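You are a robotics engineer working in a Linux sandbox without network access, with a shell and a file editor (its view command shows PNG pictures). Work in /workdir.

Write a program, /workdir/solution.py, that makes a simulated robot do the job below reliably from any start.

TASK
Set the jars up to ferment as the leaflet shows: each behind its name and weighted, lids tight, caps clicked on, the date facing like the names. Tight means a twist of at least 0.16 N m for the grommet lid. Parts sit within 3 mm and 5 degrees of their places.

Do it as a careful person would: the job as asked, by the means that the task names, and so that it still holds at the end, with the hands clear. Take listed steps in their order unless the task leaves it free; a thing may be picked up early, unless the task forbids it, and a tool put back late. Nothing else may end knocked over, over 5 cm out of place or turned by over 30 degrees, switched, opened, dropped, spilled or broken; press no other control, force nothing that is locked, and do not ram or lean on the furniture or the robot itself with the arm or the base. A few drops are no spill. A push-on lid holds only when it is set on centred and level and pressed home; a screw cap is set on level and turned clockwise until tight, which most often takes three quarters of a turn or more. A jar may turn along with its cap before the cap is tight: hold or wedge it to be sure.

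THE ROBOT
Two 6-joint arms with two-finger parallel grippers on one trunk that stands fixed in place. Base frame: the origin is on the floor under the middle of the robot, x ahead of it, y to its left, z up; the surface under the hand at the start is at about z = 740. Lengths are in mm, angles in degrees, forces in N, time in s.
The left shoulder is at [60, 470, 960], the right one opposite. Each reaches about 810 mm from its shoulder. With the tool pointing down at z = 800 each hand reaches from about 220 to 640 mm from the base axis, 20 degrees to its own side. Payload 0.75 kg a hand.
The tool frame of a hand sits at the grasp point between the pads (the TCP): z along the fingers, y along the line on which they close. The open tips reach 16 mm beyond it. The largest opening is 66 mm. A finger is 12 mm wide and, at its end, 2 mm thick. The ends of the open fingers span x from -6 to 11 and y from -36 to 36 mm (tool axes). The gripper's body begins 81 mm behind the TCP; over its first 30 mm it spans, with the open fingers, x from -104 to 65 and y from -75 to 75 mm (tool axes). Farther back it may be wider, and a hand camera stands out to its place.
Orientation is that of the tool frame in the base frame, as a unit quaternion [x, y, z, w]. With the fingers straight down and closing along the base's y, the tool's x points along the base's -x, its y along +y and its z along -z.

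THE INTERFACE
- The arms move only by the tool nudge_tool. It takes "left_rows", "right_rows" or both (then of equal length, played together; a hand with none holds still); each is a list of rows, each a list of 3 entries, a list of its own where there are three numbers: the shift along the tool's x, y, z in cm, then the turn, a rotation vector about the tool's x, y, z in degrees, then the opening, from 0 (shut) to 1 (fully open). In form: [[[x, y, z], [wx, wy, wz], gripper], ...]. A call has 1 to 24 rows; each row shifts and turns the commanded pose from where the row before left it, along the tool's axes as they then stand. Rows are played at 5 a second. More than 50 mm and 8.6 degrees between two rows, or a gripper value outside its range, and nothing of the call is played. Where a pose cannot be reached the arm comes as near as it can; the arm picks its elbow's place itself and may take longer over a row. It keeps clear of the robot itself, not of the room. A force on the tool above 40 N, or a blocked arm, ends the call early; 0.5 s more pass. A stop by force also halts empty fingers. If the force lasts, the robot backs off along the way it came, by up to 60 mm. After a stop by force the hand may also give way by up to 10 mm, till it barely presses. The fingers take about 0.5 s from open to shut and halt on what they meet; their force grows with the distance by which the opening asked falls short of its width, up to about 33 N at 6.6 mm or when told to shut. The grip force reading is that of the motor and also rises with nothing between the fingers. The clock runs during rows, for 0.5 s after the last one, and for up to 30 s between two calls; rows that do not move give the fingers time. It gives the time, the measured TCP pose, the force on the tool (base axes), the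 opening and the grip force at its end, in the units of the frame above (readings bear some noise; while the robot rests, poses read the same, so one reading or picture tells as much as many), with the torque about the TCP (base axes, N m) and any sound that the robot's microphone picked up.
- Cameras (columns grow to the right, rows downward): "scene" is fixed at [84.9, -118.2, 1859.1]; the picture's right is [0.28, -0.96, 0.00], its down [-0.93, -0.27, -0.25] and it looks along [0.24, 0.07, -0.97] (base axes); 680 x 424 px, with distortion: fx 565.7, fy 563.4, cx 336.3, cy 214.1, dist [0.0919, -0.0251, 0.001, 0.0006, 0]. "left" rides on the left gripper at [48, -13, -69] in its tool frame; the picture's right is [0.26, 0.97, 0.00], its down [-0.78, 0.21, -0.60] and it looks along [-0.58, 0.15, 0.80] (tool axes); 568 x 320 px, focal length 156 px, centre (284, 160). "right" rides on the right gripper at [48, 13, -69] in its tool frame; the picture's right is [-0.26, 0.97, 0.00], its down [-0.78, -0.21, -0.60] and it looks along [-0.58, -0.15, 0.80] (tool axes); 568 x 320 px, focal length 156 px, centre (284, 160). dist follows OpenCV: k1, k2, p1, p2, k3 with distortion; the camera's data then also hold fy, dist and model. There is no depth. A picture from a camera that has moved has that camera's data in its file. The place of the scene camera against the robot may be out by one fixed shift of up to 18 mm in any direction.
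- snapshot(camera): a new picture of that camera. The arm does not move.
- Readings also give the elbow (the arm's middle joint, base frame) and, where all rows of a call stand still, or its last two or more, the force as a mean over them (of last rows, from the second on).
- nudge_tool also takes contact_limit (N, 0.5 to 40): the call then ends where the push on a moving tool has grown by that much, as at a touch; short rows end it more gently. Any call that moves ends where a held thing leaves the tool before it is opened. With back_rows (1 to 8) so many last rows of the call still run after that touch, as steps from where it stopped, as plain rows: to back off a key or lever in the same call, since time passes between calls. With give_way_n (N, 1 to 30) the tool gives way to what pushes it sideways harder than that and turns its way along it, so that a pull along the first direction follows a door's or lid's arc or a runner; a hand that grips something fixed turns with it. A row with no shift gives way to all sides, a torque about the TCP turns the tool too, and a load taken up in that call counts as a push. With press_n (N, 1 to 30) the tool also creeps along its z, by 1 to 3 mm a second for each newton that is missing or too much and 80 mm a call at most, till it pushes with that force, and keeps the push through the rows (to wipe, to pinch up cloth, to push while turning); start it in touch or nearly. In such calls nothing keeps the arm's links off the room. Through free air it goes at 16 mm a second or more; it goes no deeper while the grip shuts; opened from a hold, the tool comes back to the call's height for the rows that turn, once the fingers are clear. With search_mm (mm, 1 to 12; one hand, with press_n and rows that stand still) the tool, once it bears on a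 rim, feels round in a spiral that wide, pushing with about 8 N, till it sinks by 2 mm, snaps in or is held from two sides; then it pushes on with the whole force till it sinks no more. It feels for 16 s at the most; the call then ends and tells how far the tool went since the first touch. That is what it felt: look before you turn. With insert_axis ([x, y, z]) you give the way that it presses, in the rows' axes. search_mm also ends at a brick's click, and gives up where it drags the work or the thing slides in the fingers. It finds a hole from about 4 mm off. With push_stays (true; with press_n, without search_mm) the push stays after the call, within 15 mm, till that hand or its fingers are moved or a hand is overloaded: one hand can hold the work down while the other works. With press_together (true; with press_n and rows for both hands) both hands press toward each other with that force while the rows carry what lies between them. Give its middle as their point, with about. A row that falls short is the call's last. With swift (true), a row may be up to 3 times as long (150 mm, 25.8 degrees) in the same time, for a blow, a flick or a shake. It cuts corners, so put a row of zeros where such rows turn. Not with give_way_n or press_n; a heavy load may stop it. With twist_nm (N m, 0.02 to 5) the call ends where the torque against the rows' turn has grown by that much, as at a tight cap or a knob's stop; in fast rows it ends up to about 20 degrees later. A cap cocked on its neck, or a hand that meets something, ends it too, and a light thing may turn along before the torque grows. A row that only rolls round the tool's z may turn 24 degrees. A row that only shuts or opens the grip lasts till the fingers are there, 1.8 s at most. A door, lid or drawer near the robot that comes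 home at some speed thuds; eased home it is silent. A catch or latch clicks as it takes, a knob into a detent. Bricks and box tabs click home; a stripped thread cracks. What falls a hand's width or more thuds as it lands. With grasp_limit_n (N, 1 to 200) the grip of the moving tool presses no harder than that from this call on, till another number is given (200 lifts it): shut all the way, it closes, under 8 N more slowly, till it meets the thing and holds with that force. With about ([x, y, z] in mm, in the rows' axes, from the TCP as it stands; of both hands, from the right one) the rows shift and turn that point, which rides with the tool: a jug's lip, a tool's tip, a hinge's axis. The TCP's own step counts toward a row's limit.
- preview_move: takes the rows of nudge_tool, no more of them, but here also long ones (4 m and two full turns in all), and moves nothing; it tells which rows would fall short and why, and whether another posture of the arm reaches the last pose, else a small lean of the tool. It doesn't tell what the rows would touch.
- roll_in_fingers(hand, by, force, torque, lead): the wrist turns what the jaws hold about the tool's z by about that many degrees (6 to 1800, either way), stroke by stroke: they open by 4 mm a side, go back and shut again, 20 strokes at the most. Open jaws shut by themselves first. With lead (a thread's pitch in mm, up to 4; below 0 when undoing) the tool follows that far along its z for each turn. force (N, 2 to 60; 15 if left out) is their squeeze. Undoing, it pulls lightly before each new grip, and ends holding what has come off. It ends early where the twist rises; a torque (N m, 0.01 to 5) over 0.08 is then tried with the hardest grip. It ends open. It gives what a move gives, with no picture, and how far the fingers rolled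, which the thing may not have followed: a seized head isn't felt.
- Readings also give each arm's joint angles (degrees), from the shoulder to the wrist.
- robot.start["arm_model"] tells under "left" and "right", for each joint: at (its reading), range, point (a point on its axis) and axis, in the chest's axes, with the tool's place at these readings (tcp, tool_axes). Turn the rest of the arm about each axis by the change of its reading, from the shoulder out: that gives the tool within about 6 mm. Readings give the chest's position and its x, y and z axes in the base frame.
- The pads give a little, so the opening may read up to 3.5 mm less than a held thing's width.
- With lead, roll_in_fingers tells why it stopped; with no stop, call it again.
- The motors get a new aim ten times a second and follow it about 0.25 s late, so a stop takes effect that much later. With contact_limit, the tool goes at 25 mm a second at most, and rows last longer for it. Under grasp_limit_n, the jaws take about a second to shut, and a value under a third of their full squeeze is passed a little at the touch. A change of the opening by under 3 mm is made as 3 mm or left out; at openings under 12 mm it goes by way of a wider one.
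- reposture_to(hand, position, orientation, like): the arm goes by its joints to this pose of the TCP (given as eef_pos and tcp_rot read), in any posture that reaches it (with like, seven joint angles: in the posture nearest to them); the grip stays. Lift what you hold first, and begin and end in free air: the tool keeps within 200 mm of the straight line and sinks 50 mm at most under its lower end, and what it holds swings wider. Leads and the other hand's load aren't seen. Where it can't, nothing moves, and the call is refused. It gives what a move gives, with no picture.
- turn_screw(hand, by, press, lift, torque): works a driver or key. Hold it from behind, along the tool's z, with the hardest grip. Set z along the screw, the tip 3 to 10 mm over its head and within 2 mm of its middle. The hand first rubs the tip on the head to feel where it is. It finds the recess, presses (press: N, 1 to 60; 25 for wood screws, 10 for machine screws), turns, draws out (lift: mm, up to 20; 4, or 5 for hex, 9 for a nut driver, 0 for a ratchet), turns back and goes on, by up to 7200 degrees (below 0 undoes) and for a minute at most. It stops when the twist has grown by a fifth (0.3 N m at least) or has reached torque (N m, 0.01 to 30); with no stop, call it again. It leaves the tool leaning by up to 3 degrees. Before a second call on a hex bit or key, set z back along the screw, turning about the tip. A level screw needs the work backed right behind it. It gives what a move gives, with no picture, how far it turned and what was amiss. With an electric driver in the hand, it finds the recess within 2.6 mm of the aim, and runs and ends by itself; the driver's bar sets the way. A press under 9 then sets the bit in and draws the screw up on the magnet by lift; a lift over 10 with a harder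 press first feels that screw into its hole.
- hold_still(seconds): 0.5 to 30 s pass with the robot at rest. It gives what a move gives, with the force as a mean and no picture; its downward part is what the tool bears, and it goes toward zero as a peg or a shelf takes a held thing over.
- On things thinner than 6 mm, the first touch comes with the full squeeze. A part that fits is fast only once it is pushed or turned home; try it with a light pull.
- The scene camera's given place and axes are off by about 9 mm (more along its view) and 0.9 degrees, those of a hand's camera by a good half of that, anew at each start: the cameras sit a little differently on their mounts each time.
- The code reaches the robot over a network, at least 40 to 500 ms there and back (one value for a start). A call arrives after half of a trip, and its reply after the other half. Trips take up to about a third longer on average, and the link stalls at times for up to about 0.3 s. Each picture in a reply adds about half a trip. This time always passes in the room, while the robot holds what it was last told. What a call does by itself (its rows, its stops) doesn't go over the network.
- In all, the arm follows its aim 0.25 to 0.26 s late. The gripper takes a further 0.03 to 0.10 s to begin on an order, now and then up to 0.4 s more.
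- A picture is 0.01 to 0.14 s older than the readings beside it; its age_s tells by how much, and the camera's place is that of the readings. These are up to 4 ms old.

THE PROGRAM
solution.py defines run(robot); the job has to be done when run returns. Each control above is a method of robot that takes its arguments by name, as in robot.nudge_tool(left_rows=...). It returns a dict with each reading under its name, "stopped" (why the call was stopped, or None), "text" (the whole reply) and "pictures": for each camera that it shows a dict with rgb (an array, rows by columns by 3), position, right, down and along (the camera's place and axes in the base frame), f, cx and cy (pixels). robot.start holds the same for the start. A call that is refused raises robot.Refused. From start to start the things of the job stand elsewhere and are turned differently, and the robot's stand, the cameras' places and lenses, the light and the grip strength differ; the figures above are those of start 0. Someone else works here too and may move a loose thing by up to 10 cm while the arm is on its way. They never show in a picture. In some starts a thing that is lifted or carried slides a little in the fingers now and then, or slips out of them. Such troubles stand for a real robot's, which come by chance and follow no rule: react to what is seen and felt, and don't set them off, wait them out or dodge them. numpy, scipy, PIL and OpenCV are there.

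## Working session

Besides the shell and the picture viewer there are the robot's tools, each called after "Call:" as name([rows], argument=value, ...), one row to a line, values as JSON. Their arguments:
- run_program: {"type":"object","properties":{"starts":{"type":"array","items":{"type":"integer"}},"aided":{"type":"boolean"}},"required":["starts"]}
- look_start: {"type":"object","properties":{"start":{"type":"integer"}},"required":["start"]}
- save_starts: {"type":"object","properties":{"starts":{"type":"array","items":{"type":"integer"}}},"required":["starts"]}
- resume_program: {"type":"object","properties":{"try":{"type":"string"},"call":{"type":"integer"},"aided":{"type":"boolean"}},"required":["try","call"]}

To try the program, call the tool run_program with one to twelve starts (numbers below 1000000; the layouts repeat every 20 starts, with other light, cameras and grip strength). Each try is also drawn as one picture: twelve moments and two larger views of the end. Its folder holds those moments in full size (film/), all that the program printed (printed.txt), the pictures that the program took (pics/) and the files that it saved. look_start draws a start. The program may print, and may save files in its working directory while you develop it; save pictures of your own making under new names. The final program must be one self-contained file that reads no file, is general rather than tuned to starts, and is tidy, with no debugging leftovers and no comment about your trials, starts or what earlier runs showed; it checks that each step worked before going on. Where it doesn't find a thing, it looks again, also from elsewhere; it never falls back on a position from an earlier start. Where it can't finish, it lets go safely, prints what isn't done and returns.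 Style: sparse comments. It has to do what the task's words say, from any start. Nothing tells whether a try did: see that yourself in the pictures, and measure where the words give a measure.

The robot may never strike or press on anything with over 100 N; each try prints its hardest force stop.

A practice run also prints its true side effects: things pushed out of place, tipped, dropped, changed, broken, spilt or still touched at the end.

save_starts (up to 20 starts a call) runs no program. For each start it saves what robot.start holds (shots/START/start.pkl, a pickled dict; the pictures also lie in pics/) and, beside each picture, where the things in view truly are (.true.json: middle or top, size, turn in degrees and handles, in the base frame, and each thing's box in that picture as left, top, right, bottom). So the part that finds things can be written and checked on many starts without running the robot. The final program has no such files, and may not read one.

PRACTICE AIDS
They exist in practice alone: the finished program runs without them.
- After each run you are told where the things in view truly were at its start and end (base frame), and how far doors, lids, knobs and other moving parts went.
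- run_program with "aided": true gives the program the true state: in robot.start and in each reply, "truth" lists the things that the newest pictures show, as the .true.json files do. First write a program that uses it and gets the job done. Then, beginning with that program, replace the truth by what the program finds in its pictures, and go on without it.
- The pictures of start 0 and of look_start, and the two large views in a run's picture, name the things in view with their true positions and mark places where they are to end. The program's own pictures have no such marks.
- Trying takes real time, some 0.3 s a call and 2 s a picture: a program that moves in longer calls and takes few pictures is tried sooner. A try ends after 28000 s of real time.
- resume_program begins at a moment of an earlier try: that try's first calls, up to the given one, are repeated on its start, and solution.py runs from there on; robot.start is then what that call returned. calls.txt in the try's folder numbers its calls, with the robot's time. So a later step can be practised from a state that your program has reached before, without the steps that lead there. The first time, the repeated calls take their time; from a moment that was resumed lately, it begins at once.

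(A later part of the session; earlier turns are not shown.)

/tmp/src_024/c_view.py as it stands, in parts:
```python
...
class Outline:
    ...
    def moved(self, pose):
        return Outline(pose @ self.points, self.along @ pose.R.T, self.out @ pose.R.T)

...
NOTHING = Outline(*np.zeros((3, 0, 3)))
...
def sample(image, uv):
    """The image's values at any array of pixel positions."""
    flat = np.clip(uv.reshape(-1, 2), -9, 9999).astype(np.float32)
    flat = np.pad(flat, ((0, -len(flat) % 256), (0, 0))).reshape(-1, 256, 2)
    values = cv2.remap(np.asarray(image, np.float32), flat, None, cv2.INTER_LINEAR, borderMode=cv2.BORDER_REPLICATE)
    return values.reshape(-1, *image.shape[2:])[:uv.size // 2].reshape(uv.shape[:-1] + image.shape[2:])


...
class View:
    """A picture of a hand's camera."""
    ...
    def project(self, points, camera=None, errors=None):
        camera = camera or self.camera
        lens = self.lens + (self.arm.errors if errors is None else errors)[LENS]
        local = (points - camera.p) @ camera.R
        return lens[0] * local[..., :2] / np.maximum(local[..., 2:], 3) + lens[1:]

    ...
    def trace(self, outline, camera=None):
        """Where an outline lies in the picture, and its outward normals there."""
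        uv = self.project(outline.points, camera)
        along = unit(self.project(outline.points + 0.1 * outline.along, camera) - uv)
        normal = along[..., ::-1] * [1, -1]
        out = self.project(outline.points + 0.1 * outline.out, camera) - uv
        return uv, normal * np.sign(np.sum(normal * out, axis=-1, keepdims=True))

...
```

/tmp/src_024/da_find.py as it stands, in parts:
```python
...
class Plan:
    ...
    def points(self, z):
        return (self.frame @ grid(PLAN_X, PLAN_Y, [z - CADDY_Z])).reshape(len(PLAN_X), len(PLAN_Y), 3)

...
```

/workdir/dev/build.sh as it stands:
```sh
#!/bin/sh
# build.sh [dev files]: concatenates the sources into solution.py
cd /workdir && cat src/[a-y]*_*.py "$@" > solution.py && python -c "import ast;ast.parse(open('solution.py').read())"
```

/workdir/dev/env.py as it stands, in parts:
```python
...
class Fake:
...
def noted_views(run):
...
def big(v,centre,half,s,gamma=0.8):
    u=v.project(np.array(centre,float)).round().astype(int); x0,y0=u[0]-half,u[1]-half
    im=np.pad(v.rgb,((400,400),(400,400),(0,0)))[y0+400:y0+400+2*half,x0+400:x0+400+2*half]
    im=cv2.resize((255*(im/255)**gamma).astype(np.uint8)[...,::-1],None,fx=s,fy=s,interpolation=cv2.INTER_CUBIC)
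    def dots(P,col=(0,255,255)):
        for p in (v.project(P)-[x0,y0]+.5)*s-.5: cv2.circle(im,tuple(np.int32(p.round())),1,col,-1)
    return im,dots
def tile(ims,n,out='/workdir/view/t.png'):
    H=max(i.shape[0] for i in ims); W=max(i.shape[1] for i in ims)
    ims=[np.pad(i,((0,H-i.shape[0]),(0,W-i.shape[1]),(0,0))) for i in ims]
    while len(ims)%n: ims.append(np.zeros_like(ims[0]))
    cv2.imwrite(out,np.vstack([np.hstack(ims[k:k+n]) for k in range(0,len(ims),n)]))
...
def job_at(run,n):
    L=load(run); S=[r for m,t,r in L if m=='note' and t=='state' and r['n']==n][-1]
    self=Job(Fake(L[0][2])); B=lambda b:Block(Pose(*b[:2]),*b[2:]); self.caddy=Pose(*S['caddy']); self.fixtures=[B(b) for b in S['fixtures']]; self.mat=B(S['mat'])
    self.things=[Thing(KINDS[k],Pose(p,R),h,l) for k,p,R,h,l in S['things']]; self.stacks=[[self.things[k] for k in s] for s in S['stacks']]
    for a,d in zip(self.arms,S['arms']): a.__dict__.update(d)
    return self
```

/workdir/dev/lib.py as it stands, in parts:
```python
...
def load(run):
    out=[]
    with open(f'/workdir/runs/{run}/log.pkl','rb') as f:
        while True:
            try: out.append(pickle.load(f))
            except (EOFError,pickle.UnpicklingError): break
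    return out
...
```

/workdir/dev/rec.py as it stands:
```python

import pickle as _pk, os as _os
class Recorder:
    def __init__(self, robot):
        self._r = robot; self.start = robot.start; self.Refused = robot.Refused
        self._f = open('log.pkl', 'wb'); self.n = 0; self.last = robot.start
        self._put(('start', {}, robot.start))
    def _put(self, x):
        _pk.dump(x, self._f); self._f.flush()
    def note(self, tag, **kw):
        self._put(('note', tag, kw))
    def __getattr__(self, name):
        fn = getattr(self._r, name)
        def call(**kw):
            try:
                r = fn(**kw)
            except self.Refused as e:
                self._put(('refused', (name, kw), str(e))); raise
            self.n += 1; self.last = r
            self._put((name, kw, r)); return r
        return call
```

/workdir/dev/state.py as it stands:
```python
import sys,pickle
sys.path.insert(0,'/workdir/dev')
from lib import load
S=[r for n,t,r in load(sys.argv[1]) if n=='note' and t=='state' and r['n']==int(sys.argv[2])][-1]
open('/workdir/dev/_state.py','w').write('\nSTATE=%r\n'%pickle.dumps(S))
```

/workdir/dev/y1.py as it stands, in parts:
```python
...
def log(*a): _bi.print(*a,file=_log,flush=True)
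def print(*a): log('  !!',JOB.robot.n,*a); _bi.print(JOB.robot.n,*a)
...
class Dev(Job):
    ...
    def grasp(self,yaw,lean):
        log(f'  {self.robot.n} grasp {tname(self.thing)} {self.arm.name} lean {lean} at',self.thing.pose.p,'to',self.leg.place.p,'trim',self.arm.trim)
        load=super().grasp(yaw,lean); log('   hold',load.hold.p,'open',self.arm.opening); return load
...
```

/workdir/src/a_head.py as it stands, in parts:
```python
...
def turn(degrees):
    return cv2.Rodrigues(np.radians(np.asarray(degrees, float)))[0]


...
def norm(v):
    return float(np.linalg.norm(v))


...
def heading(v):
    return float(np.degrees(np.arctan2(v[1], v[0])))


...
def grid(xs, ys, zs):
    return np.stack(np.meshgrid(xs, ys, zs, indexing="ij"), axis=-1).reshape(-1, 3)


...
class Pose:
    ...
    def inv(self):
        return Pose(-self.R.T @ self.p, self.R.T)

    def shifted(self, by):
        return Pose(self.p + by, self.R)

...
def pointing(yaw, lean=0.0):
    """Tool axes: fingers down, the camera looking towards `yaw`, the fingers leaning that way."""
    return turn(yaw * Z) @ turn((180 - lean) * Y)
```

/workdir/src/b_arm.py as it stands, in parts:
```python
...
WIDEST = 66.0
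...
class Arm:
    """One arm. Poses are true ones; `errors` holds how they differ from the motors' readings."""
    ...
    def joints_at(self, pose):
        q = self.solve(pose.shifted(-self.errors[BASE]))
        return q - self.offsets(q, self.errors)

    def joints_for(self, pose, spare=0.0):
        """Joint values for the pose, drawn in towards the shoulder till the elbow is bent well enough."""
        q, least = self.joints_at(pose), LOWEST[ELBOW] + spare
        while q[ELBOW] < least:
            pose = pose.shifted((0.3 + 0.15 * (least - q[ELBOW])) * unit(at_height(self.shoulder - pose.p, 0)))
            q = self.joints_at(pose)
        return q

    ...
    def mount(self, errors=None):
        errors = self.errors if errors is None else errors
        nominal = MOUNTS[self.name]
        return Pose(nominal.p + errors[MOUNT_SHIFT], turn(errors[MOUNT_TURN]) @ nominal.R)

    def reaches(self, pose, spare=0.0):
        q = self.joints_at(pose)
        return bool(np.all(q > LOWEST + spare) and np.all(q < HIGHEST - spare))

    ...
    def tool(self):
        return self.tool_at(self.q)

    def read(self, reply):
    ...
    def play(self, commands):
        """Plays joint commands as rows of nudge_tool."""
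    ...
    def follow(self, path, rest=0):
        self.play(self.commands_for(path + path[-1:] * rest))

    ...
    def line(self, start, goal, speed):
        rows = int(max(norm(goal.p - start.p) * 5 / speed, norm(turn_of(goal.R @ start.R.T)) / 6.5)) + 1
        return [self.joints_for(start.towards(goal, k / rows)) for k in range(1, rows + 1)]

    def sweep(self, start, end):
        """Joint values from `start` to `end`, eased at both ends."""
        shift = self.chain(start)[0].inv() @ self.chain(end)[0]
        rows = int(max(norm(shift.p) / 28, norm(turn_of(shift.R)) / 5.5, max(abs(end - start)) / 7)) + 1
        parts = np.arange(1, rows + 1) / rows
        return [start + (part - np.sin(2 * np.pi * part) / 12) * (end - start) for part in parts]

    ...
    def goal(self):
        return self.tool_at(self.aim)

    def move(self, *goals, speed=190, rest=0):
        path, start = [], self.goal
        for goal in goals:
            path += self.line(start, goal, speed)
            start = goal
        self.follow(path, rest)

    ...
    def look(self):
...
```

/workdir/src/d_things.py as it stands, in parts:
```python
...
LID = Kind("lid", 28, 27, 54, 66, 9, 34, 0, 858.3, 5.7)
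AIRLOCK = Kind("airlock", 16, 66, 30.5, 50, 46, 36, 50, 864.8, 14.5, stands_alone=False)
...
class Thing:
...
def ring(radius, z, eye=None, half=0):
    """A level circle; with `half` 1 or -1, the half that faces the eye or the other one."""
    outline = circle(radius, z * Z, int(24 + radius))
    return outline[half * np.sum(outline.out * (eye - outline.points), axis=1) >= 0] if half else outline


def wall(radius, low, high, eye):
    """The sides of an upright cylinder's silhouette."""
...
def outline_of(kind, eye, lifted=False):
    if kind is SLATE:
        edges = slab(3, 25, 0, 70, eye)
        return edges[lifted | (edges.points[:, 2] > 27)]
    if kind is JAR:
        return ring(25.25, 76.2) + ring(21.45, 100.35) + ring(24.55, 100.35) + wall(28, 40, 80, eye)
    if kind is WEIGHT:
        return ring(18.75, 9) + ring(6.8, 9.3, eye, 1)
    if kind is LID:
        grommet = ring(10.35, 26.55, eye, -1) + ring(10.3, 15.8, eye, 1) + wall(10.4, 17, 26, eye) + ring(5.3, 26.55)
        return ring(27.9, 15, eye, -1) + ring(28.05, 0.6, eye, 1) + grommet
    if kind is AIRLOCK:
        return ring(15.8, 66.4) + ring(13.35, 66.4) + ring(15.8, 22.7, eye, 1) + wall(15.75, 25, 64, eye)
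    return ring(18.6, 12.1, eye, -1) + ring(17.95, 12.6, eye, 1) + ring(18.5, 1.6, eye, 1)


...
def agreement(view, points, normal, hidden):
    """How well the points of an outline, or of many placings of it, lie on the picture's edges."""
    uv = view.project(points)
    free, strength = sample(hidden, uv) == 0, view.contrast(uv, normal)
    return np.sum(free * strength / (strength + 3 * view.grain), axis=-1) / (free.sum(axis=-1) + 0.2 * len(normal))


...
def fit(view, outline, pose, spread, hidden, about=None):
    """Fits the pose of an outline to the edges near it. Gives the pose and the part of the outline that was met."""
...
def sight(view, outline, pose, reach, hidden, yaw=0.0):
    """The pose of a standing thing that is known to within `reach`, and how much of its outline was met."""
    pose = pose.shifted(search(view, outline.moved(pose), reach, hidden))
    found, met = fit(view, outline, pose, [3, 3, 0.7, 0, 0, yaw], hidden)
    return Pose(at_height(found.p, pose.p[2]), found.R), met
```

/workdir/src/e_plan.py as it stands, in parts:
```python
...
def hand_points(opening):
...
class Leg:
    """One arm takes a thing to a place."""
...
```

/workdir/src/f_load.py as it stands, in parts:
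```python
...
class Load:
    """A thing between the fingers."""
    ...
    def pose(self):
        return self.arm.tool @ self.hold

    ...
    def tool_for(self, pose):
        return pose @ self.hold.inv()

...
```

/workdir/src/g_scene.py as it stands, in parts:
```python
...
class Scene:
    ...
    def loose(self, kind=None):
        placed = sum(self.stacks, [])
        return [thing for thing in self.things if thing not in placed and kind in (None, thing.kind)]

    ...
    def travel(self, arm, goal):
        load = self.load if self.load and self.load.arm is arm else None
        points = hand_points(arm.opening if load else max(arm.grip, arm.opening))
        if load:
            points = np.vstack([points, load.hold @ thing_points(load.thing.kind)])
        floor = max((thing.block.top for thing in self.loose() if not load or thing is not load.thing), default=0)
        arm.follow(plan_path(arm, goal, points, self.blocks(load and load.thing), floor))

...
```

View /workdir/view/t.png

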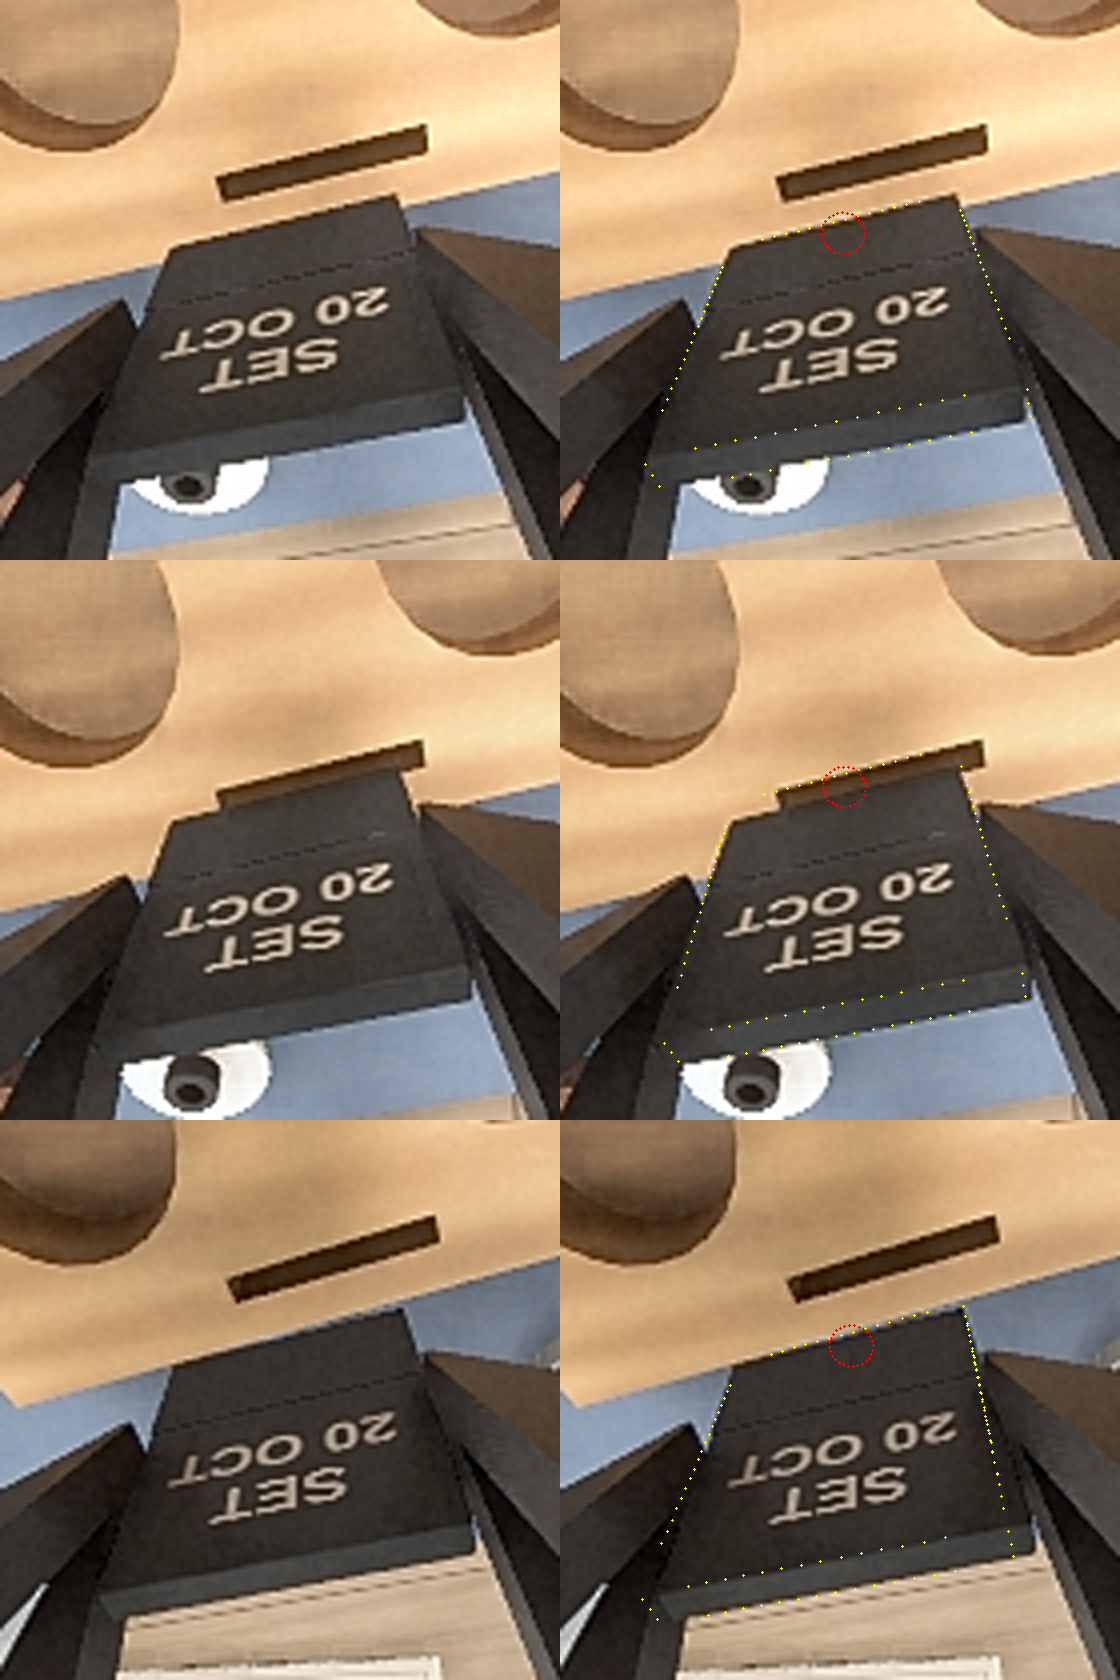

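```bash
cd /workdir; python - <<'EOF'
exec(open('/workdir/dev/ed.py').read()) if False else None
open('/workdir/dev/ed.py','w').write('''def edit(path, pairs):
    path='/workdir/'+path; s=open(path).read()
    for a,b in pairs:
        assert s.count(a)==1,(path,a,s.count(a))
        s=s.replace(a,b)
    open(path,'w').write(s)
''')
exec(open('/workdir/dev/ed.py').read())
edit('src/d_things.py',[('''        return ring(15.8, 66.4) + ring(13.35, 66.4) + ring(15.8, 22.7, eye, 1) + wall(15.75, 25, 64, eye)
''','''        cup = ring(15.8, 66.4) + ring(13.35, 66.4) + ring(15.8, 22.7, eye, 1) + wall(15.75, 25, 64, eye)
        stem = ring(STEM, 0, eye, 1) + wall(STEM, 0, 16, eye)
        at_cup = stem.points + (eye - stem.points) * (20 - stem.points[:, 2:]) / (eye[2] - stem.points[:, 2:])
        return cup + stem[lifted & (np.hypot(*at_cup.T[:2]) > 18)]
''')])
EOF
cat > dev/h9.py <<'EOF'
exec(open('/workdir/dev/env.py').read())
import pickle
if sys.argv[1]=='collect':
    D=[]
    for run in sys.argv[2:]:
        start,V=noted_views(run); start={k:v for k,v in start.items() if k not in('pictures','truth')}
        for v,w in zip(V,V[1:]):
            if v.note['name']=='held' and v.note['kind']=='airlock' and w.n==v.n and w.note['kind']=='lid':
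                T=v.truth or []
                D.append((run,v.n,start,v.note,w.note,dict(rgb=v.rgb.astype(np.uint8),f=v.lens[0],cx=v.lens[1]+.5,cy=v.lens[2]+.5),T))
    pickle.dump(D,open('/workdir/dev/air.pkl','wb')); print(len(D)); sys.exit()
D=pickle.load(open('/workdir/dev/air.pkl','rb')); ims=[]
_o=outline_of
for run,n,start,note,n2,pic,T in D:
    arm=Arm(Fake(start),note['arm']); arm.errors=note['errors']; v=View(arm,pic,note['q'],note['opening'])
    if v.tool.tilt<12 or (run.endswith('33') and 660<n<1460 and n%5): continue
    lid=Pose(n2['c'],n2['R']); out=''
    lid,met=sight(v,_o(LID,lid.inv()@v.camera.p),lid,5,v.hidden); Rr=turn(v.tool.yaw*Z)
    for STEM in (None,4.2,4.6):
        outline_of=(lambda k,e,l=False:_o(k,e,False)) if STEM is None else _o
        STEM=STEM or 4
        l=Load(arm,Thing(AIRLOCK,None),Pose(*note['hold'])); l.sight(v); p=v.tool@l.hold
        A=min((t for t in T if t['name']=='airlock'),key=lambda t:norm(t['centre']-p.p-33*Z)); Ld=min((t for t in T if t['name'].endswith('lid')),key=lambda t:norm(t['centre']-lid.p-13.5*Z))
        e=((p@(33*Z)-lid.p-13.5*Z)-(np.array(A['centre'])-Ld['centre']))@Rr
        if not out: p0=p
        out+=f" | mid {e.round(1)} tip {(p.R[:,2]@Rr[:,0])*57.3:.1f} dfoot {((p.p-p0.p)@Rr)[[0,2]].round(1)}"
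    print(run[9:],n,round(v.tool.tilt),'true tilt',A['tilt'],out)
    if len(ims)<8 and v.tool.tilt>25:
        im,dots=big(v,p@[0,0,20],40,6); dots(p@_o(AIRLOCK,p.inv()@v.camera.p,True).points); ims.append(im)
tile(ims,4)
EOF
python dev/h9.py collect $(ls runs | grep ^027); python dev/h9.py x
```

```text
80
33 641 39 true tilt 3  | mid [-2.4 -1.1 -0.4] tip 0.6 dfoot [0. 0.] | mid [ 2.  -1.5 -1. ] tip -0.2 dfoot [ 4.9 -0.6] | mid [ 0.5 -1.4  0.2] tip -2.9 dfoot [4.9 0.6]
33 800 40 true tilt 3  | mid [-1.8 -0.6 -0.2] tip 0.4 dfoot [0. 0.] | mid [ 2.6 -1.  -0.8] tip -0.5 dfoot [ 4.9 -0.5] | mid [ 1.1 -0.9  0.4] tip -2.8 dfoot [4.7 0.7]
33 885 40 true tilt 2  | mid [-1.9 -1.1 -0.3] tip 0.8 dfoot [0. 0.] | mid [ 2.4 -1.3 -0.8] tip -0.0 dfoot [ 4.8 -0.5] | mid [ 0.9 -1.3  0.3] tip -2.5 dfoot [4.8 0.6]
33 905 41 true tilt 3  | mid [-1.7 -0.5 -0.5] tip 0.0 dfoot [0. 0.] | mid [ 2.8 -0.8 -1. ] tip -0.8 dfoot [ 5.  -0.5] | mid [ 1.3 -0.6  0. ] tip -4.3 dfoot [5.5 0.6]
33 920 41 true tilt 3  | mid [-2.   0.1  0.6] tip -0.1 dfoot [0. 0.] | mid [ 2.3 -0.3  0.2] tip -1.0 dfoot [ 4.8 -0.4] | mid [ 1.3 -0.3  0.9] tip -4.0 dfoot [5.5 0.4]
33 955 41 true tilt 3  | mid [-2.8 -0.8  0.1] tip 0.4 dfoot [0. 0.] | mid [ 1.8 -1.1 -0.3] tip -0.3 dfoot [ 5.  -0.5] | mid [ 0.6 -1.   0.5] tip -3.6 dfoot [5.7 0.4]
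33 990 41 true tilt 3  | mid [-1.7 -0.2  0.4] tip 0.6 dfoot [0. 0.] | mid [ 2.9 -0.6 -0.1] tip -0.2 dfoot [ 5.1 -0.5] | mid [ 3.2 -0.6 -0.1] tip -0.3 dfoot [ 5.4 -0.6]
33 1315 43 true tilt 2  | mid [-2.7 -0.8  0. ] tip 0.4 dfoot [0. 0.] | mid [ 2.  -1.2 -0.3] tip -0.1 dfoot [ 5.  -0.3] | mid [ 2.2 -1.3 -0.4] tip -0.2 dfoot [ 5.3 -0.4]
33 1395 43 true tilt 2  | mid [-2.8 -0.7  0. ] tip 0.3 dfoot [0. 0.] | mid [ 2.1 -0.9 -0.4] tip -0.0 dfoot [ 5.1 -0.4] | mid [ 2.2 -1.  -0.4] tip -0.2 dfoot [ 5.3 -0.4]
33 1430 44 true tilt 2  | mid [-0.5 -0.6 -0.3] tip -2.4 dfoot [0. 0.] | mid [ 2.9 -0.9 -0. ] tip -0.2 dfoot [2.2 0.2] | mid [ 3. -1.  0.] tip -0.5 dfoot [2.4 0.2]
33 1477 20 true tilt 2  | mid [-0.1 -0.9 -0.7] tip -2.2 dfoot [0. 0.] | mid [-0.1 -0.9 -0.7] tip -2.2 dfoot [0. 0.] | mid [-0.1 -0.9 -0.7] tip -2.2 dfoot [0. 0.]
44 584 20 true tilt 2  | mid [-0.7 -0.2  0.1] tip -1.3 dfoot [0. 0.] | mid [-0.5 -0.2  0.1] tip -1.4 dfoot [ 0.3 -0. ] | mid [ 1.3 -0.6 -0.5] tip -2.3 dfoot [ 2.5 -0.6]
51 571 29 true tilt 1  | mid [-2.2  0.1  0.7] tip -1.2 dfoot [0. 0.] | mid [-0.1 -0.2  0.3] tip -2.0 dfoot [ 2.6 -0.3] | mid [ 0.2 -0.3  0.3] tip -2.2 dfoot [ 3.  -0.4]
51 590 28 true tilt 1  | mid [-2.5  0.   0.8] tip 0.1 dfoot [0. 0.] | mid [-1.5 -0.2  0.6] tip -0.4 dfoot [ 1.3 -0.2] | mid [ 0.3 -0.5 -0. ] tip -0.3 dfoot [ 3.1 -0.8]
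51 610 28 true tilt 1  | mid [-2.  1.  1.] tip -0.2 dfoot [0. 0.] | mid [-0.9  0.7  0.7] tip -0.6 dfoot [ 1.3 -0.3] | mid [0.7 0.4 0.2] tip -0.5 dfoot [ 2.9 -0.8]
60 547 30 true tilt 2  | mid [-0.2 -0.3  0.5] tip -2.1 dfoot [0. 0.] | mid [ 2.  -0.6 -0.1] tip -2.7 dfoot [ 2.6 -0.6] | mid [ 2.3 -0.7 -0.2] tip -3.0 dfoot [ 3.  -0.6]
```

View /workdir/view/t.png

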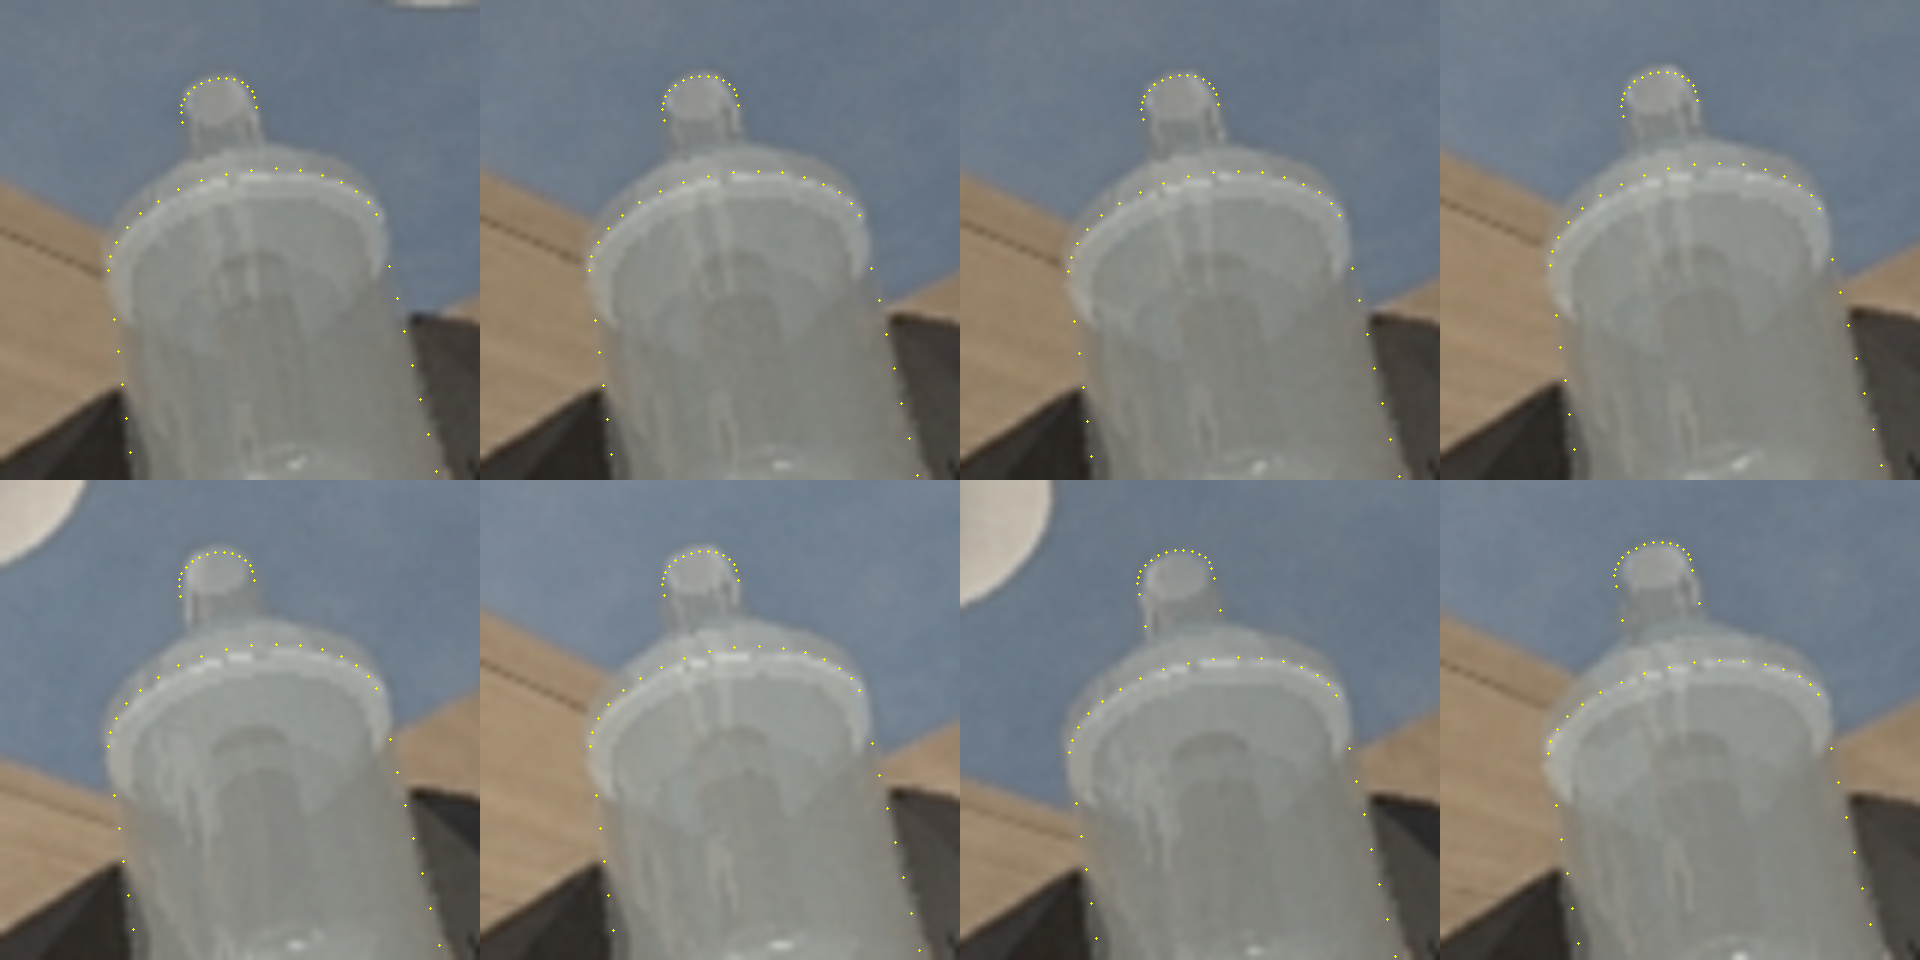

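```bash
cd /workdir; grep "== .* airlock 0" runs/027_start44/log.txt runs/027_start76/log.txt; cat > dev/y4.py <<'EOF'

STEM=4.5
def work(self):
    L,R=self.arms; self.arm=R; self.thing=min(self.loose(AIRLOCK),key=lambda t:-t.pose.p[1])
    self.leg=Leg(0,R,0,0,0,self.thing.pose); load=self.grasp(heading(self.thing.pose.p-R.shoulder),0)
    R.move(R.goal.shifted(40*Z),speed=60)
    spot=np.array([400,60,960.]); self.travel(R,load.tool_for(Pose(spot,turn(20*Z)))) if False else self.travel(R,load.tool_for(Pose(np.array([350,-40,960.]),turn(45*Z))))
    R.play([R.command]*2); v=R.look(); load.sight(v); mid=load.pose@[0,0,20]
    for lean,yaw,d,up in ((50,-60,125,8),(55,-75,120,0),(45,-50,130,20)):
        axes=pointing(yaw,lean); cam=Pose(np.zeros(3),axes)@L.mount()
        eye=mid-d*turn(yaw*Z)[:,0]+up*Z
        L.grip=WIDEST; goal=Pose(eye-cam.p,axes); log(L.joints_at(goal),L.reaches(goal))
        L.follow(L.sweep(L.aim,L.joints_for(goal.shifted(-60*turn(yaw*Z)[:,0]+30*Z)))); L.move(goal,speed=60,rest=2); self.note(L.look(),'side',self.thing,load.pose)
        L.move(goal.shifted(-60*turn(yaw*Z)[:,0]+30*Z))
    self.leave=lambda:None
Dev.work=work
EOF
n=$(grep "== .* airlock 0" runs/027_start76/log.txt | awk '{print $2}'); python dev/state.py 027_start76 $n; dev/build.sh dev/rec.py dev/y1.py dev/_state.py dev/y4.py; echo $n; tail -3 runs/027_start76/calls.txt | cut -c1-200; cat > /tmp/t.py <<'EOF'
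exec(open('/workdir/dev/env.py').read())
job=job_at('027_start76',int(sys.argv[1])); L,R=job.arms; mid=np.array([350,-40,980.])
for lean,yaw,d,up in ((50,-60,125,8),(55,-75,120,0),(45,-50,130,20)):
    axes=pointing(yaw,lean); cam=Pose(np.zeros(3),axes)@L.mount(); eye=mid-d*turn(yaw*Z)[:,0]+up*Z; goal=Pose(eye-cam.p,axes); print(L.joints_at(goal),L.reaches(goal),goal.p, (goal@hand_points(66))[:,2].min())
EOF
python /tmp/t.py $n
```

```text
runs/027_start44/log.txt:== 569 airlock 0
runs/027_start76/log.txt:== 628 airlock 0
628
843 1221.8 s nudge_tool
844 1222.0 s snapshot
845 1225.3 s nudge_tool
[ 60.88  11.28 105.53  -0.85  12.3   -7.55] True [333.54  10.18 980.93] 966.0693671788032
[ 52.98  14.14 104.67  62.8   19.93 -83.38] True [348.47   7.57 979.35] 959.2044513514209
[ 65.98  11.22 101.74 -27.71  24.03  27.91] True [321.29  11.07 986.57] 970.9381783715754
```

```bash
cd /workdir; sed -i 's/((50,-60,125,8),(55,-75,120,0),(45,-50,130,20))/((50,-60,132,8),(40,-62,125,10),(45,-50,135,20))/' dev/y4.py; dev/build.sh dev/rec.py dev/y1.py dev/_state.py dev/y4.py
```

```text
(no output)
```

Call:
resume_program(try="027_start76", call=628, aided=true)

```text
start 76: the program ran to its end; ended at 970 s after 25 calls; force stops 0; side effects: fs lock0 is still touched; picture: runs/028_start76/film.png
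truly, at the start (base frame, mm): chili jar middle [435.0, 185.0, 804.0], turned -90.0 degrees; glass weight middle [290.0, 270.0, 765.0], turned -90.0 degrees; airlock middle [455.0, -320.0, 791.0], turned -90.0 degrees; mustard green jar middle [435.0, 95.0, 804.0], turned -90.0 degrees; glass weight middle [290.0, 190.0, 765.0], turned -90.0 degrees; airlock middle [455.0, -390.0, 791.0], turned -90.0 degrees; carrot jar middle [435.0, 275.0, 804.0], turned -90.0 degrees; glass weight middle [290.0, 110.0, 765.0], turned -90.0 degrees; airlock middle [455.0, -460.0, 791.0], turned -90.0 degrees; date slate middle [350.0, -355.0, 789.0], turned -90.0 degrees; grommet lid middle [463.0, -19.0, 767.0], turned -128.0 degrees; dust cap middle [255.0, -320.0, 760.0], turned -90.0 degrees; grommet lid middle [462.0, -149.0, 767.0], turned -54.0 degrees; dust cap middle [255.0, -395.0, 760.0], turned -90.0 degrees; grommet lid middle [448.0, -253.0, 767.0], turned -28.0 degrees; dust cap middle [258.0, -486.0, 760.0], turned 45.0 degrees
truly, at the end (base frame, mm): chili jar middle [301.0, -1.0, 814.0], turned -132.0 degrees; glass weight middle [301.0, -3.0, 851.0], turned -129.0 degrees; airlock middle [351.0, -44.0, 994.0], turned -66.0 degrees; mustard green jar middle [301.0, -101.0, 814.0], turned -114.0 degrees; glass weight middle [300.0, -103.0, 851.0], turned -125.0 degrees; airlock middle [455.0, -390.0, 791.0], turned -90.0 degrees; carrot jar middle [300.0, -202.0, 814.0], turned -179.0 degrees; glass weight middle [298.0, -203.0, 851.0], turned -48.0 degrees; airlock middle [455.0, -460.0, 791.0], turned -90.0 degrees; date slate middle [344.0, -151.0, 799.0], turned -90.0 degrees; grommet lid middle [301.0, -1.0, 866.0], turned -144.0 degrees; dust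 cap middle [255.0, -320.0, 760.0], turned -90.0 degrees; grommet lid middle [301.0, -101.0, 866.0], turned -63.0 degrees; dust cap middle [255.0, -395.0, 760.0], turned -90.0 degrees; grommet lid middle [300.0, -202.0, 866.0], turned -131.0 degrees; dust cap middle [258.0, -486.0, 760.0], turned 45.0 degrees
```

```bash
cd /workdir; cat > dev/h10.py <<'EOF'
exec(open('/workdir/dev/env.py').read())
STEM=4.5
start,V=noted_views('028_start76'); ims=[]
for v in V:
    if v.note['name']!='side': continue
    pose=Pose(v.note['c'],v.note['R']); eye=pose.inv()@v.camera.p
    o=ring(15.8,66.4)+wall(15.75,25,64,eye)
    sh=grid(np.arange(-8,8,.5),[0],np.arange(-8,8,.5))@turn((heading(v.camera.p-pose.p)+90)*Z).T; laid=o.moved(pose)
    pose=pose.shifted(sh[np.argmax(agreement(v,laid.points+sh[:,None],v.trace(laid)[1],v.hidden))])
    pose,met=fit(v,o,pose,[2,2,2,1,1,0],v.hidden); eye=pose.inv()@v.camera.p
    side=turn((heading(eye)+90)*Z)[:,0]; s=12
    zs=np.arange(72,-6,-1/s); rs=np.arange(-22,22,1/s)
    P=pose@(rs[None,:,None]*side+zs[:,None,None]*Z); im=np.clip(sample(v.rgb,v.project(P))*1.3,0,255).astype(np.uint8)[...,::-1].copy()
    for z in range(0,70,5): cv2.line(im,(0,int((72-z)*s)),(20 if z%10 else 40,int((72-z)*s)),(0,255,255),1); cv2.putText(im,str(z),(42,int((72-z)*s)+4),0,.4,(0,255,255))
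    for r in range(-20,21,5): cv2.line(im,(int((22+r)*s),im.shape[0]-15),(int((22+r)*s),im.shape[0]),(0,255,255),1)
    print(eye,met); ims.append(im)
tile(ims,3)
EOF
python dev/h10.py
```

```text
[ 33.12 132.02  31.4 ] 0.45614035087719296
[ 36.12 122.06  36.39] 0.2982456140350877
[ 11.4  132.95  39.75] 0.5087719298245614
```

View /workdir/view/t.png

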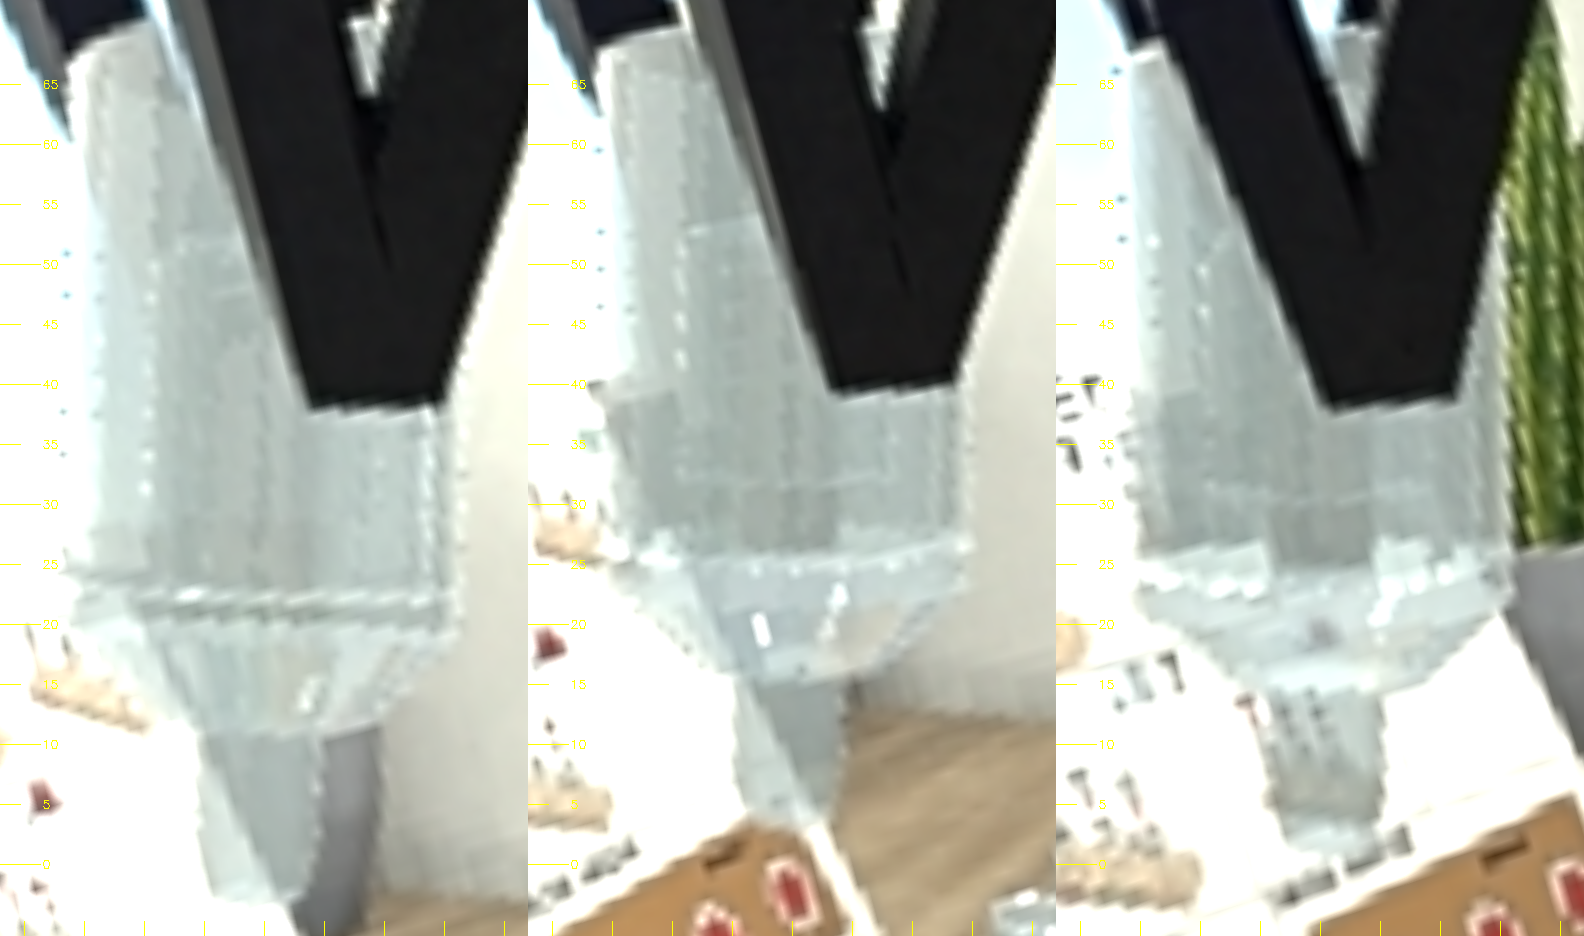

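```bash
cd /workdir; python - <<'EOF'
exec(open('/workdir/dev/ed.py').read())
edit('src/d_things.py',[('''        stem = ring(STEM, 0, eye, 1) + wall(STEM, 0, 16, eye)
        at_cup = stem.points + (eye - stem.points) * (20 - stem.points[:, 2:]) / (eye[2] - stem.points[:, 2:])
        return cup + stem[lifted & (np.hypot(*at_cup.T[:2]) > 18)]
''','''        below = ring(8.7, 14, eye, 1) + (ring(STEM, 0, eye, 1) if lifted else NOTHING)
        at_cup = below.points + (eye - below.points) * (22.7 - below.points[:, 2:]) / (eye[2] - below.points[:, 2:])
        return cup + below[np.hypot(*at_cup.T[:2]) > 17]
''')])
edit('dev/h9.py',[('(None,4.2,4.6)','(None,3.2,3.7)')])
EOF
python dev/h9.py x
```

```text
33 641 39 true tilt 3  | mid [ 1.7 -1.4 -1. ] tip 0.2 dfoot [0. 0.] | mid [ 1.5 -1.4 -1. ] tip 0.4 dfoot [-0.3  0. ] | mid [ 1.7 -1.5 -1. ] tip 0.1 dfoot [0.1 0. ]
33 800 40 true tilt 3  | mid [ 2.3 -0.9 -0.8] tip 0.1 dfoot [0. 0.] | mid [ 2.2 -1.  -0.8] tip 0.2 dfoot [-0.2  0. ] | mid [ 2.3 -1.1 -0.8] tip -0.0 dfoot [0.1 0. ]
33 885 40 true tilt 2  | mid [ 2.2 -1.3 -0.8] tip 0.4 dfoot [0. 0.] | mid [ 2.  -1.3 -0.8] tip 0.6 dfoot [-0.3  0. ] | mid [ 2.2 -1.3 -0.9] tip 0.5 dfoot [ 0.1 -0. ]
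33 905 41 true tilt 3  | mid [ 2.4 -0.9 -1. ] tip -0.4 dfoot [0. 0.] | mid [ 2.3 -0.8 -0.9] tip -0.3 dfoot [-0.2  0. ] | mid [ 2.5 -0.8 -0.9] tip -0.4 dfoot [0.1 0. ]
33 920 41 true tilt 3  | mid [ 2.  -0.2  0.1] tip -0.4 dfoot [0. 0.] | mid [ 1.9 -0.2  0.1] tip -0.2 dfoot [-0.2  0. ] | mid [ 2.1 -0.2  0.1] tip -0.5 dfoot [ 0.2 -0. ]
33 955 41 true tilt 3  | mid [ 1.4 -1.  -0.3] tip 0.1 dfoot [0. 0.] | mid [ 1.3 -1.1 -0.3] tip 0.3 dfoot [-0.2 -0. ] | mid [ 1.5 -1.1 -0.3] tip -0.0 dfoot [ 0.2 -0. ]
33 990 41 true tilt 3  | mid [ 2.3 -0.5 -0. ] tip 0.3 dfoot [0. 0.] | mid [ 2.2 -0.5 -0.1] tip 0.4 dfoot [-0.1 -0. ] | mid [ 2.5 -0.5 -0.1] tip 0.2 dfoot [ 0.2 -0. ]
33 1315 43 true tilt 2  | mid [ 1.4 -1.1 -0.3] tip 0.4 dfoot [0. 0.] | mid [ 1.3 -1.  -0.3] tip 0.4 dfoot [-0.2  0. ] | mid [ 1.5 -1.1 -0.3] tip 0.2 dfoot [ 0.2 -0. ]
33 1395 43 true tilt 2  | mid [ 1.3 -0.7 -0.3] tip 0.3 dfoot [0. 0.] | mid [ 1.2 -0.7 -0.3] tip 0.4 dfoot [-0.1  0. ] | mid [ 1.5 -0.8 -0.3] tip 0.2 dfoot [ 0.3 -0. ]
33 1430 44 true tilt 2  | mid [ 0.2 -0.7 -0.3] tip -2.7 dfoot [0. 0.] | mid [ 0.5 -0.7 -0.3] tip -2.9 dfoot [0.4 0. ] | mid [ 2.3 -0.7 -0. ] tip 0.0 dfoot [0.5 0.2]
33 1477 20 true tilt 2  | mid [-0.1 -0.9 -0.7] tip -2.2 dfoot [0. 0.] | mid [-0.9 -0.7 -0.4] tip -1.7 dfoot [-1.1  0.3] | mid [-0.5 -0.8 -0.6] tip -1.9 dfoot [-0.6  0.1]
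44 584 20 true tilt 2  | mid [-0.7 -0.2  0.1] tip -1.3 dfoot [0. 0.] | mid [-0.5 -0.2  0.1] tip -1.4 dfoot [ 0.2 -0. ] | mid [-0.1 -0.2 -0. ] tip -1.7 dfoot [ 0.8 -0.1]
51 571 29 true tilt 1  | mid [ 0.6 -0.4  0.2] tip -2.4 dfoot [0. 0.] | mid [-1.7  0.1  0.5] tip -1.3 dfoot [-2.8  0.3] | mid [-0.2 -0.3  0.3] tip -0.4 dfoot [-1.9  0.1]
51 590 28 true tilt 1  | mid [-2.2  0.   0.8] tip -0.1 dfoot [0. 0.] | mid [-2.5  0.1  0.8] tip 0.1 dfoot [-0.4  0.1] | mid [-1.9  0.   0.7] tip -0.2 dfoot [ 0.3 -0. ]
51 610 28 true tilt 1  | mid [-1.8  0.9  0.9] tip -0.0 dfoot [0. 0.] | mid [-1.7  0.8  0.9] tip -0.1 dfoot [ 0.1 -0. ] | mid [-1.4  0.8  0.8] tip -0.4 dfoot [ 0.6 -0. ]
60 547 30 true tilt 2  | mid [-0.2 -0.3  0.5] tip -2.1 dfoot [0. 0.] | mid [ 0.9 -0.4  0.1] tip -2.3 dfoot [ 1.2 -0.3] | mid [ 1.7 -0.6 -0.1] tip -2.0 dfoot [ 1.9 -0.5]
```

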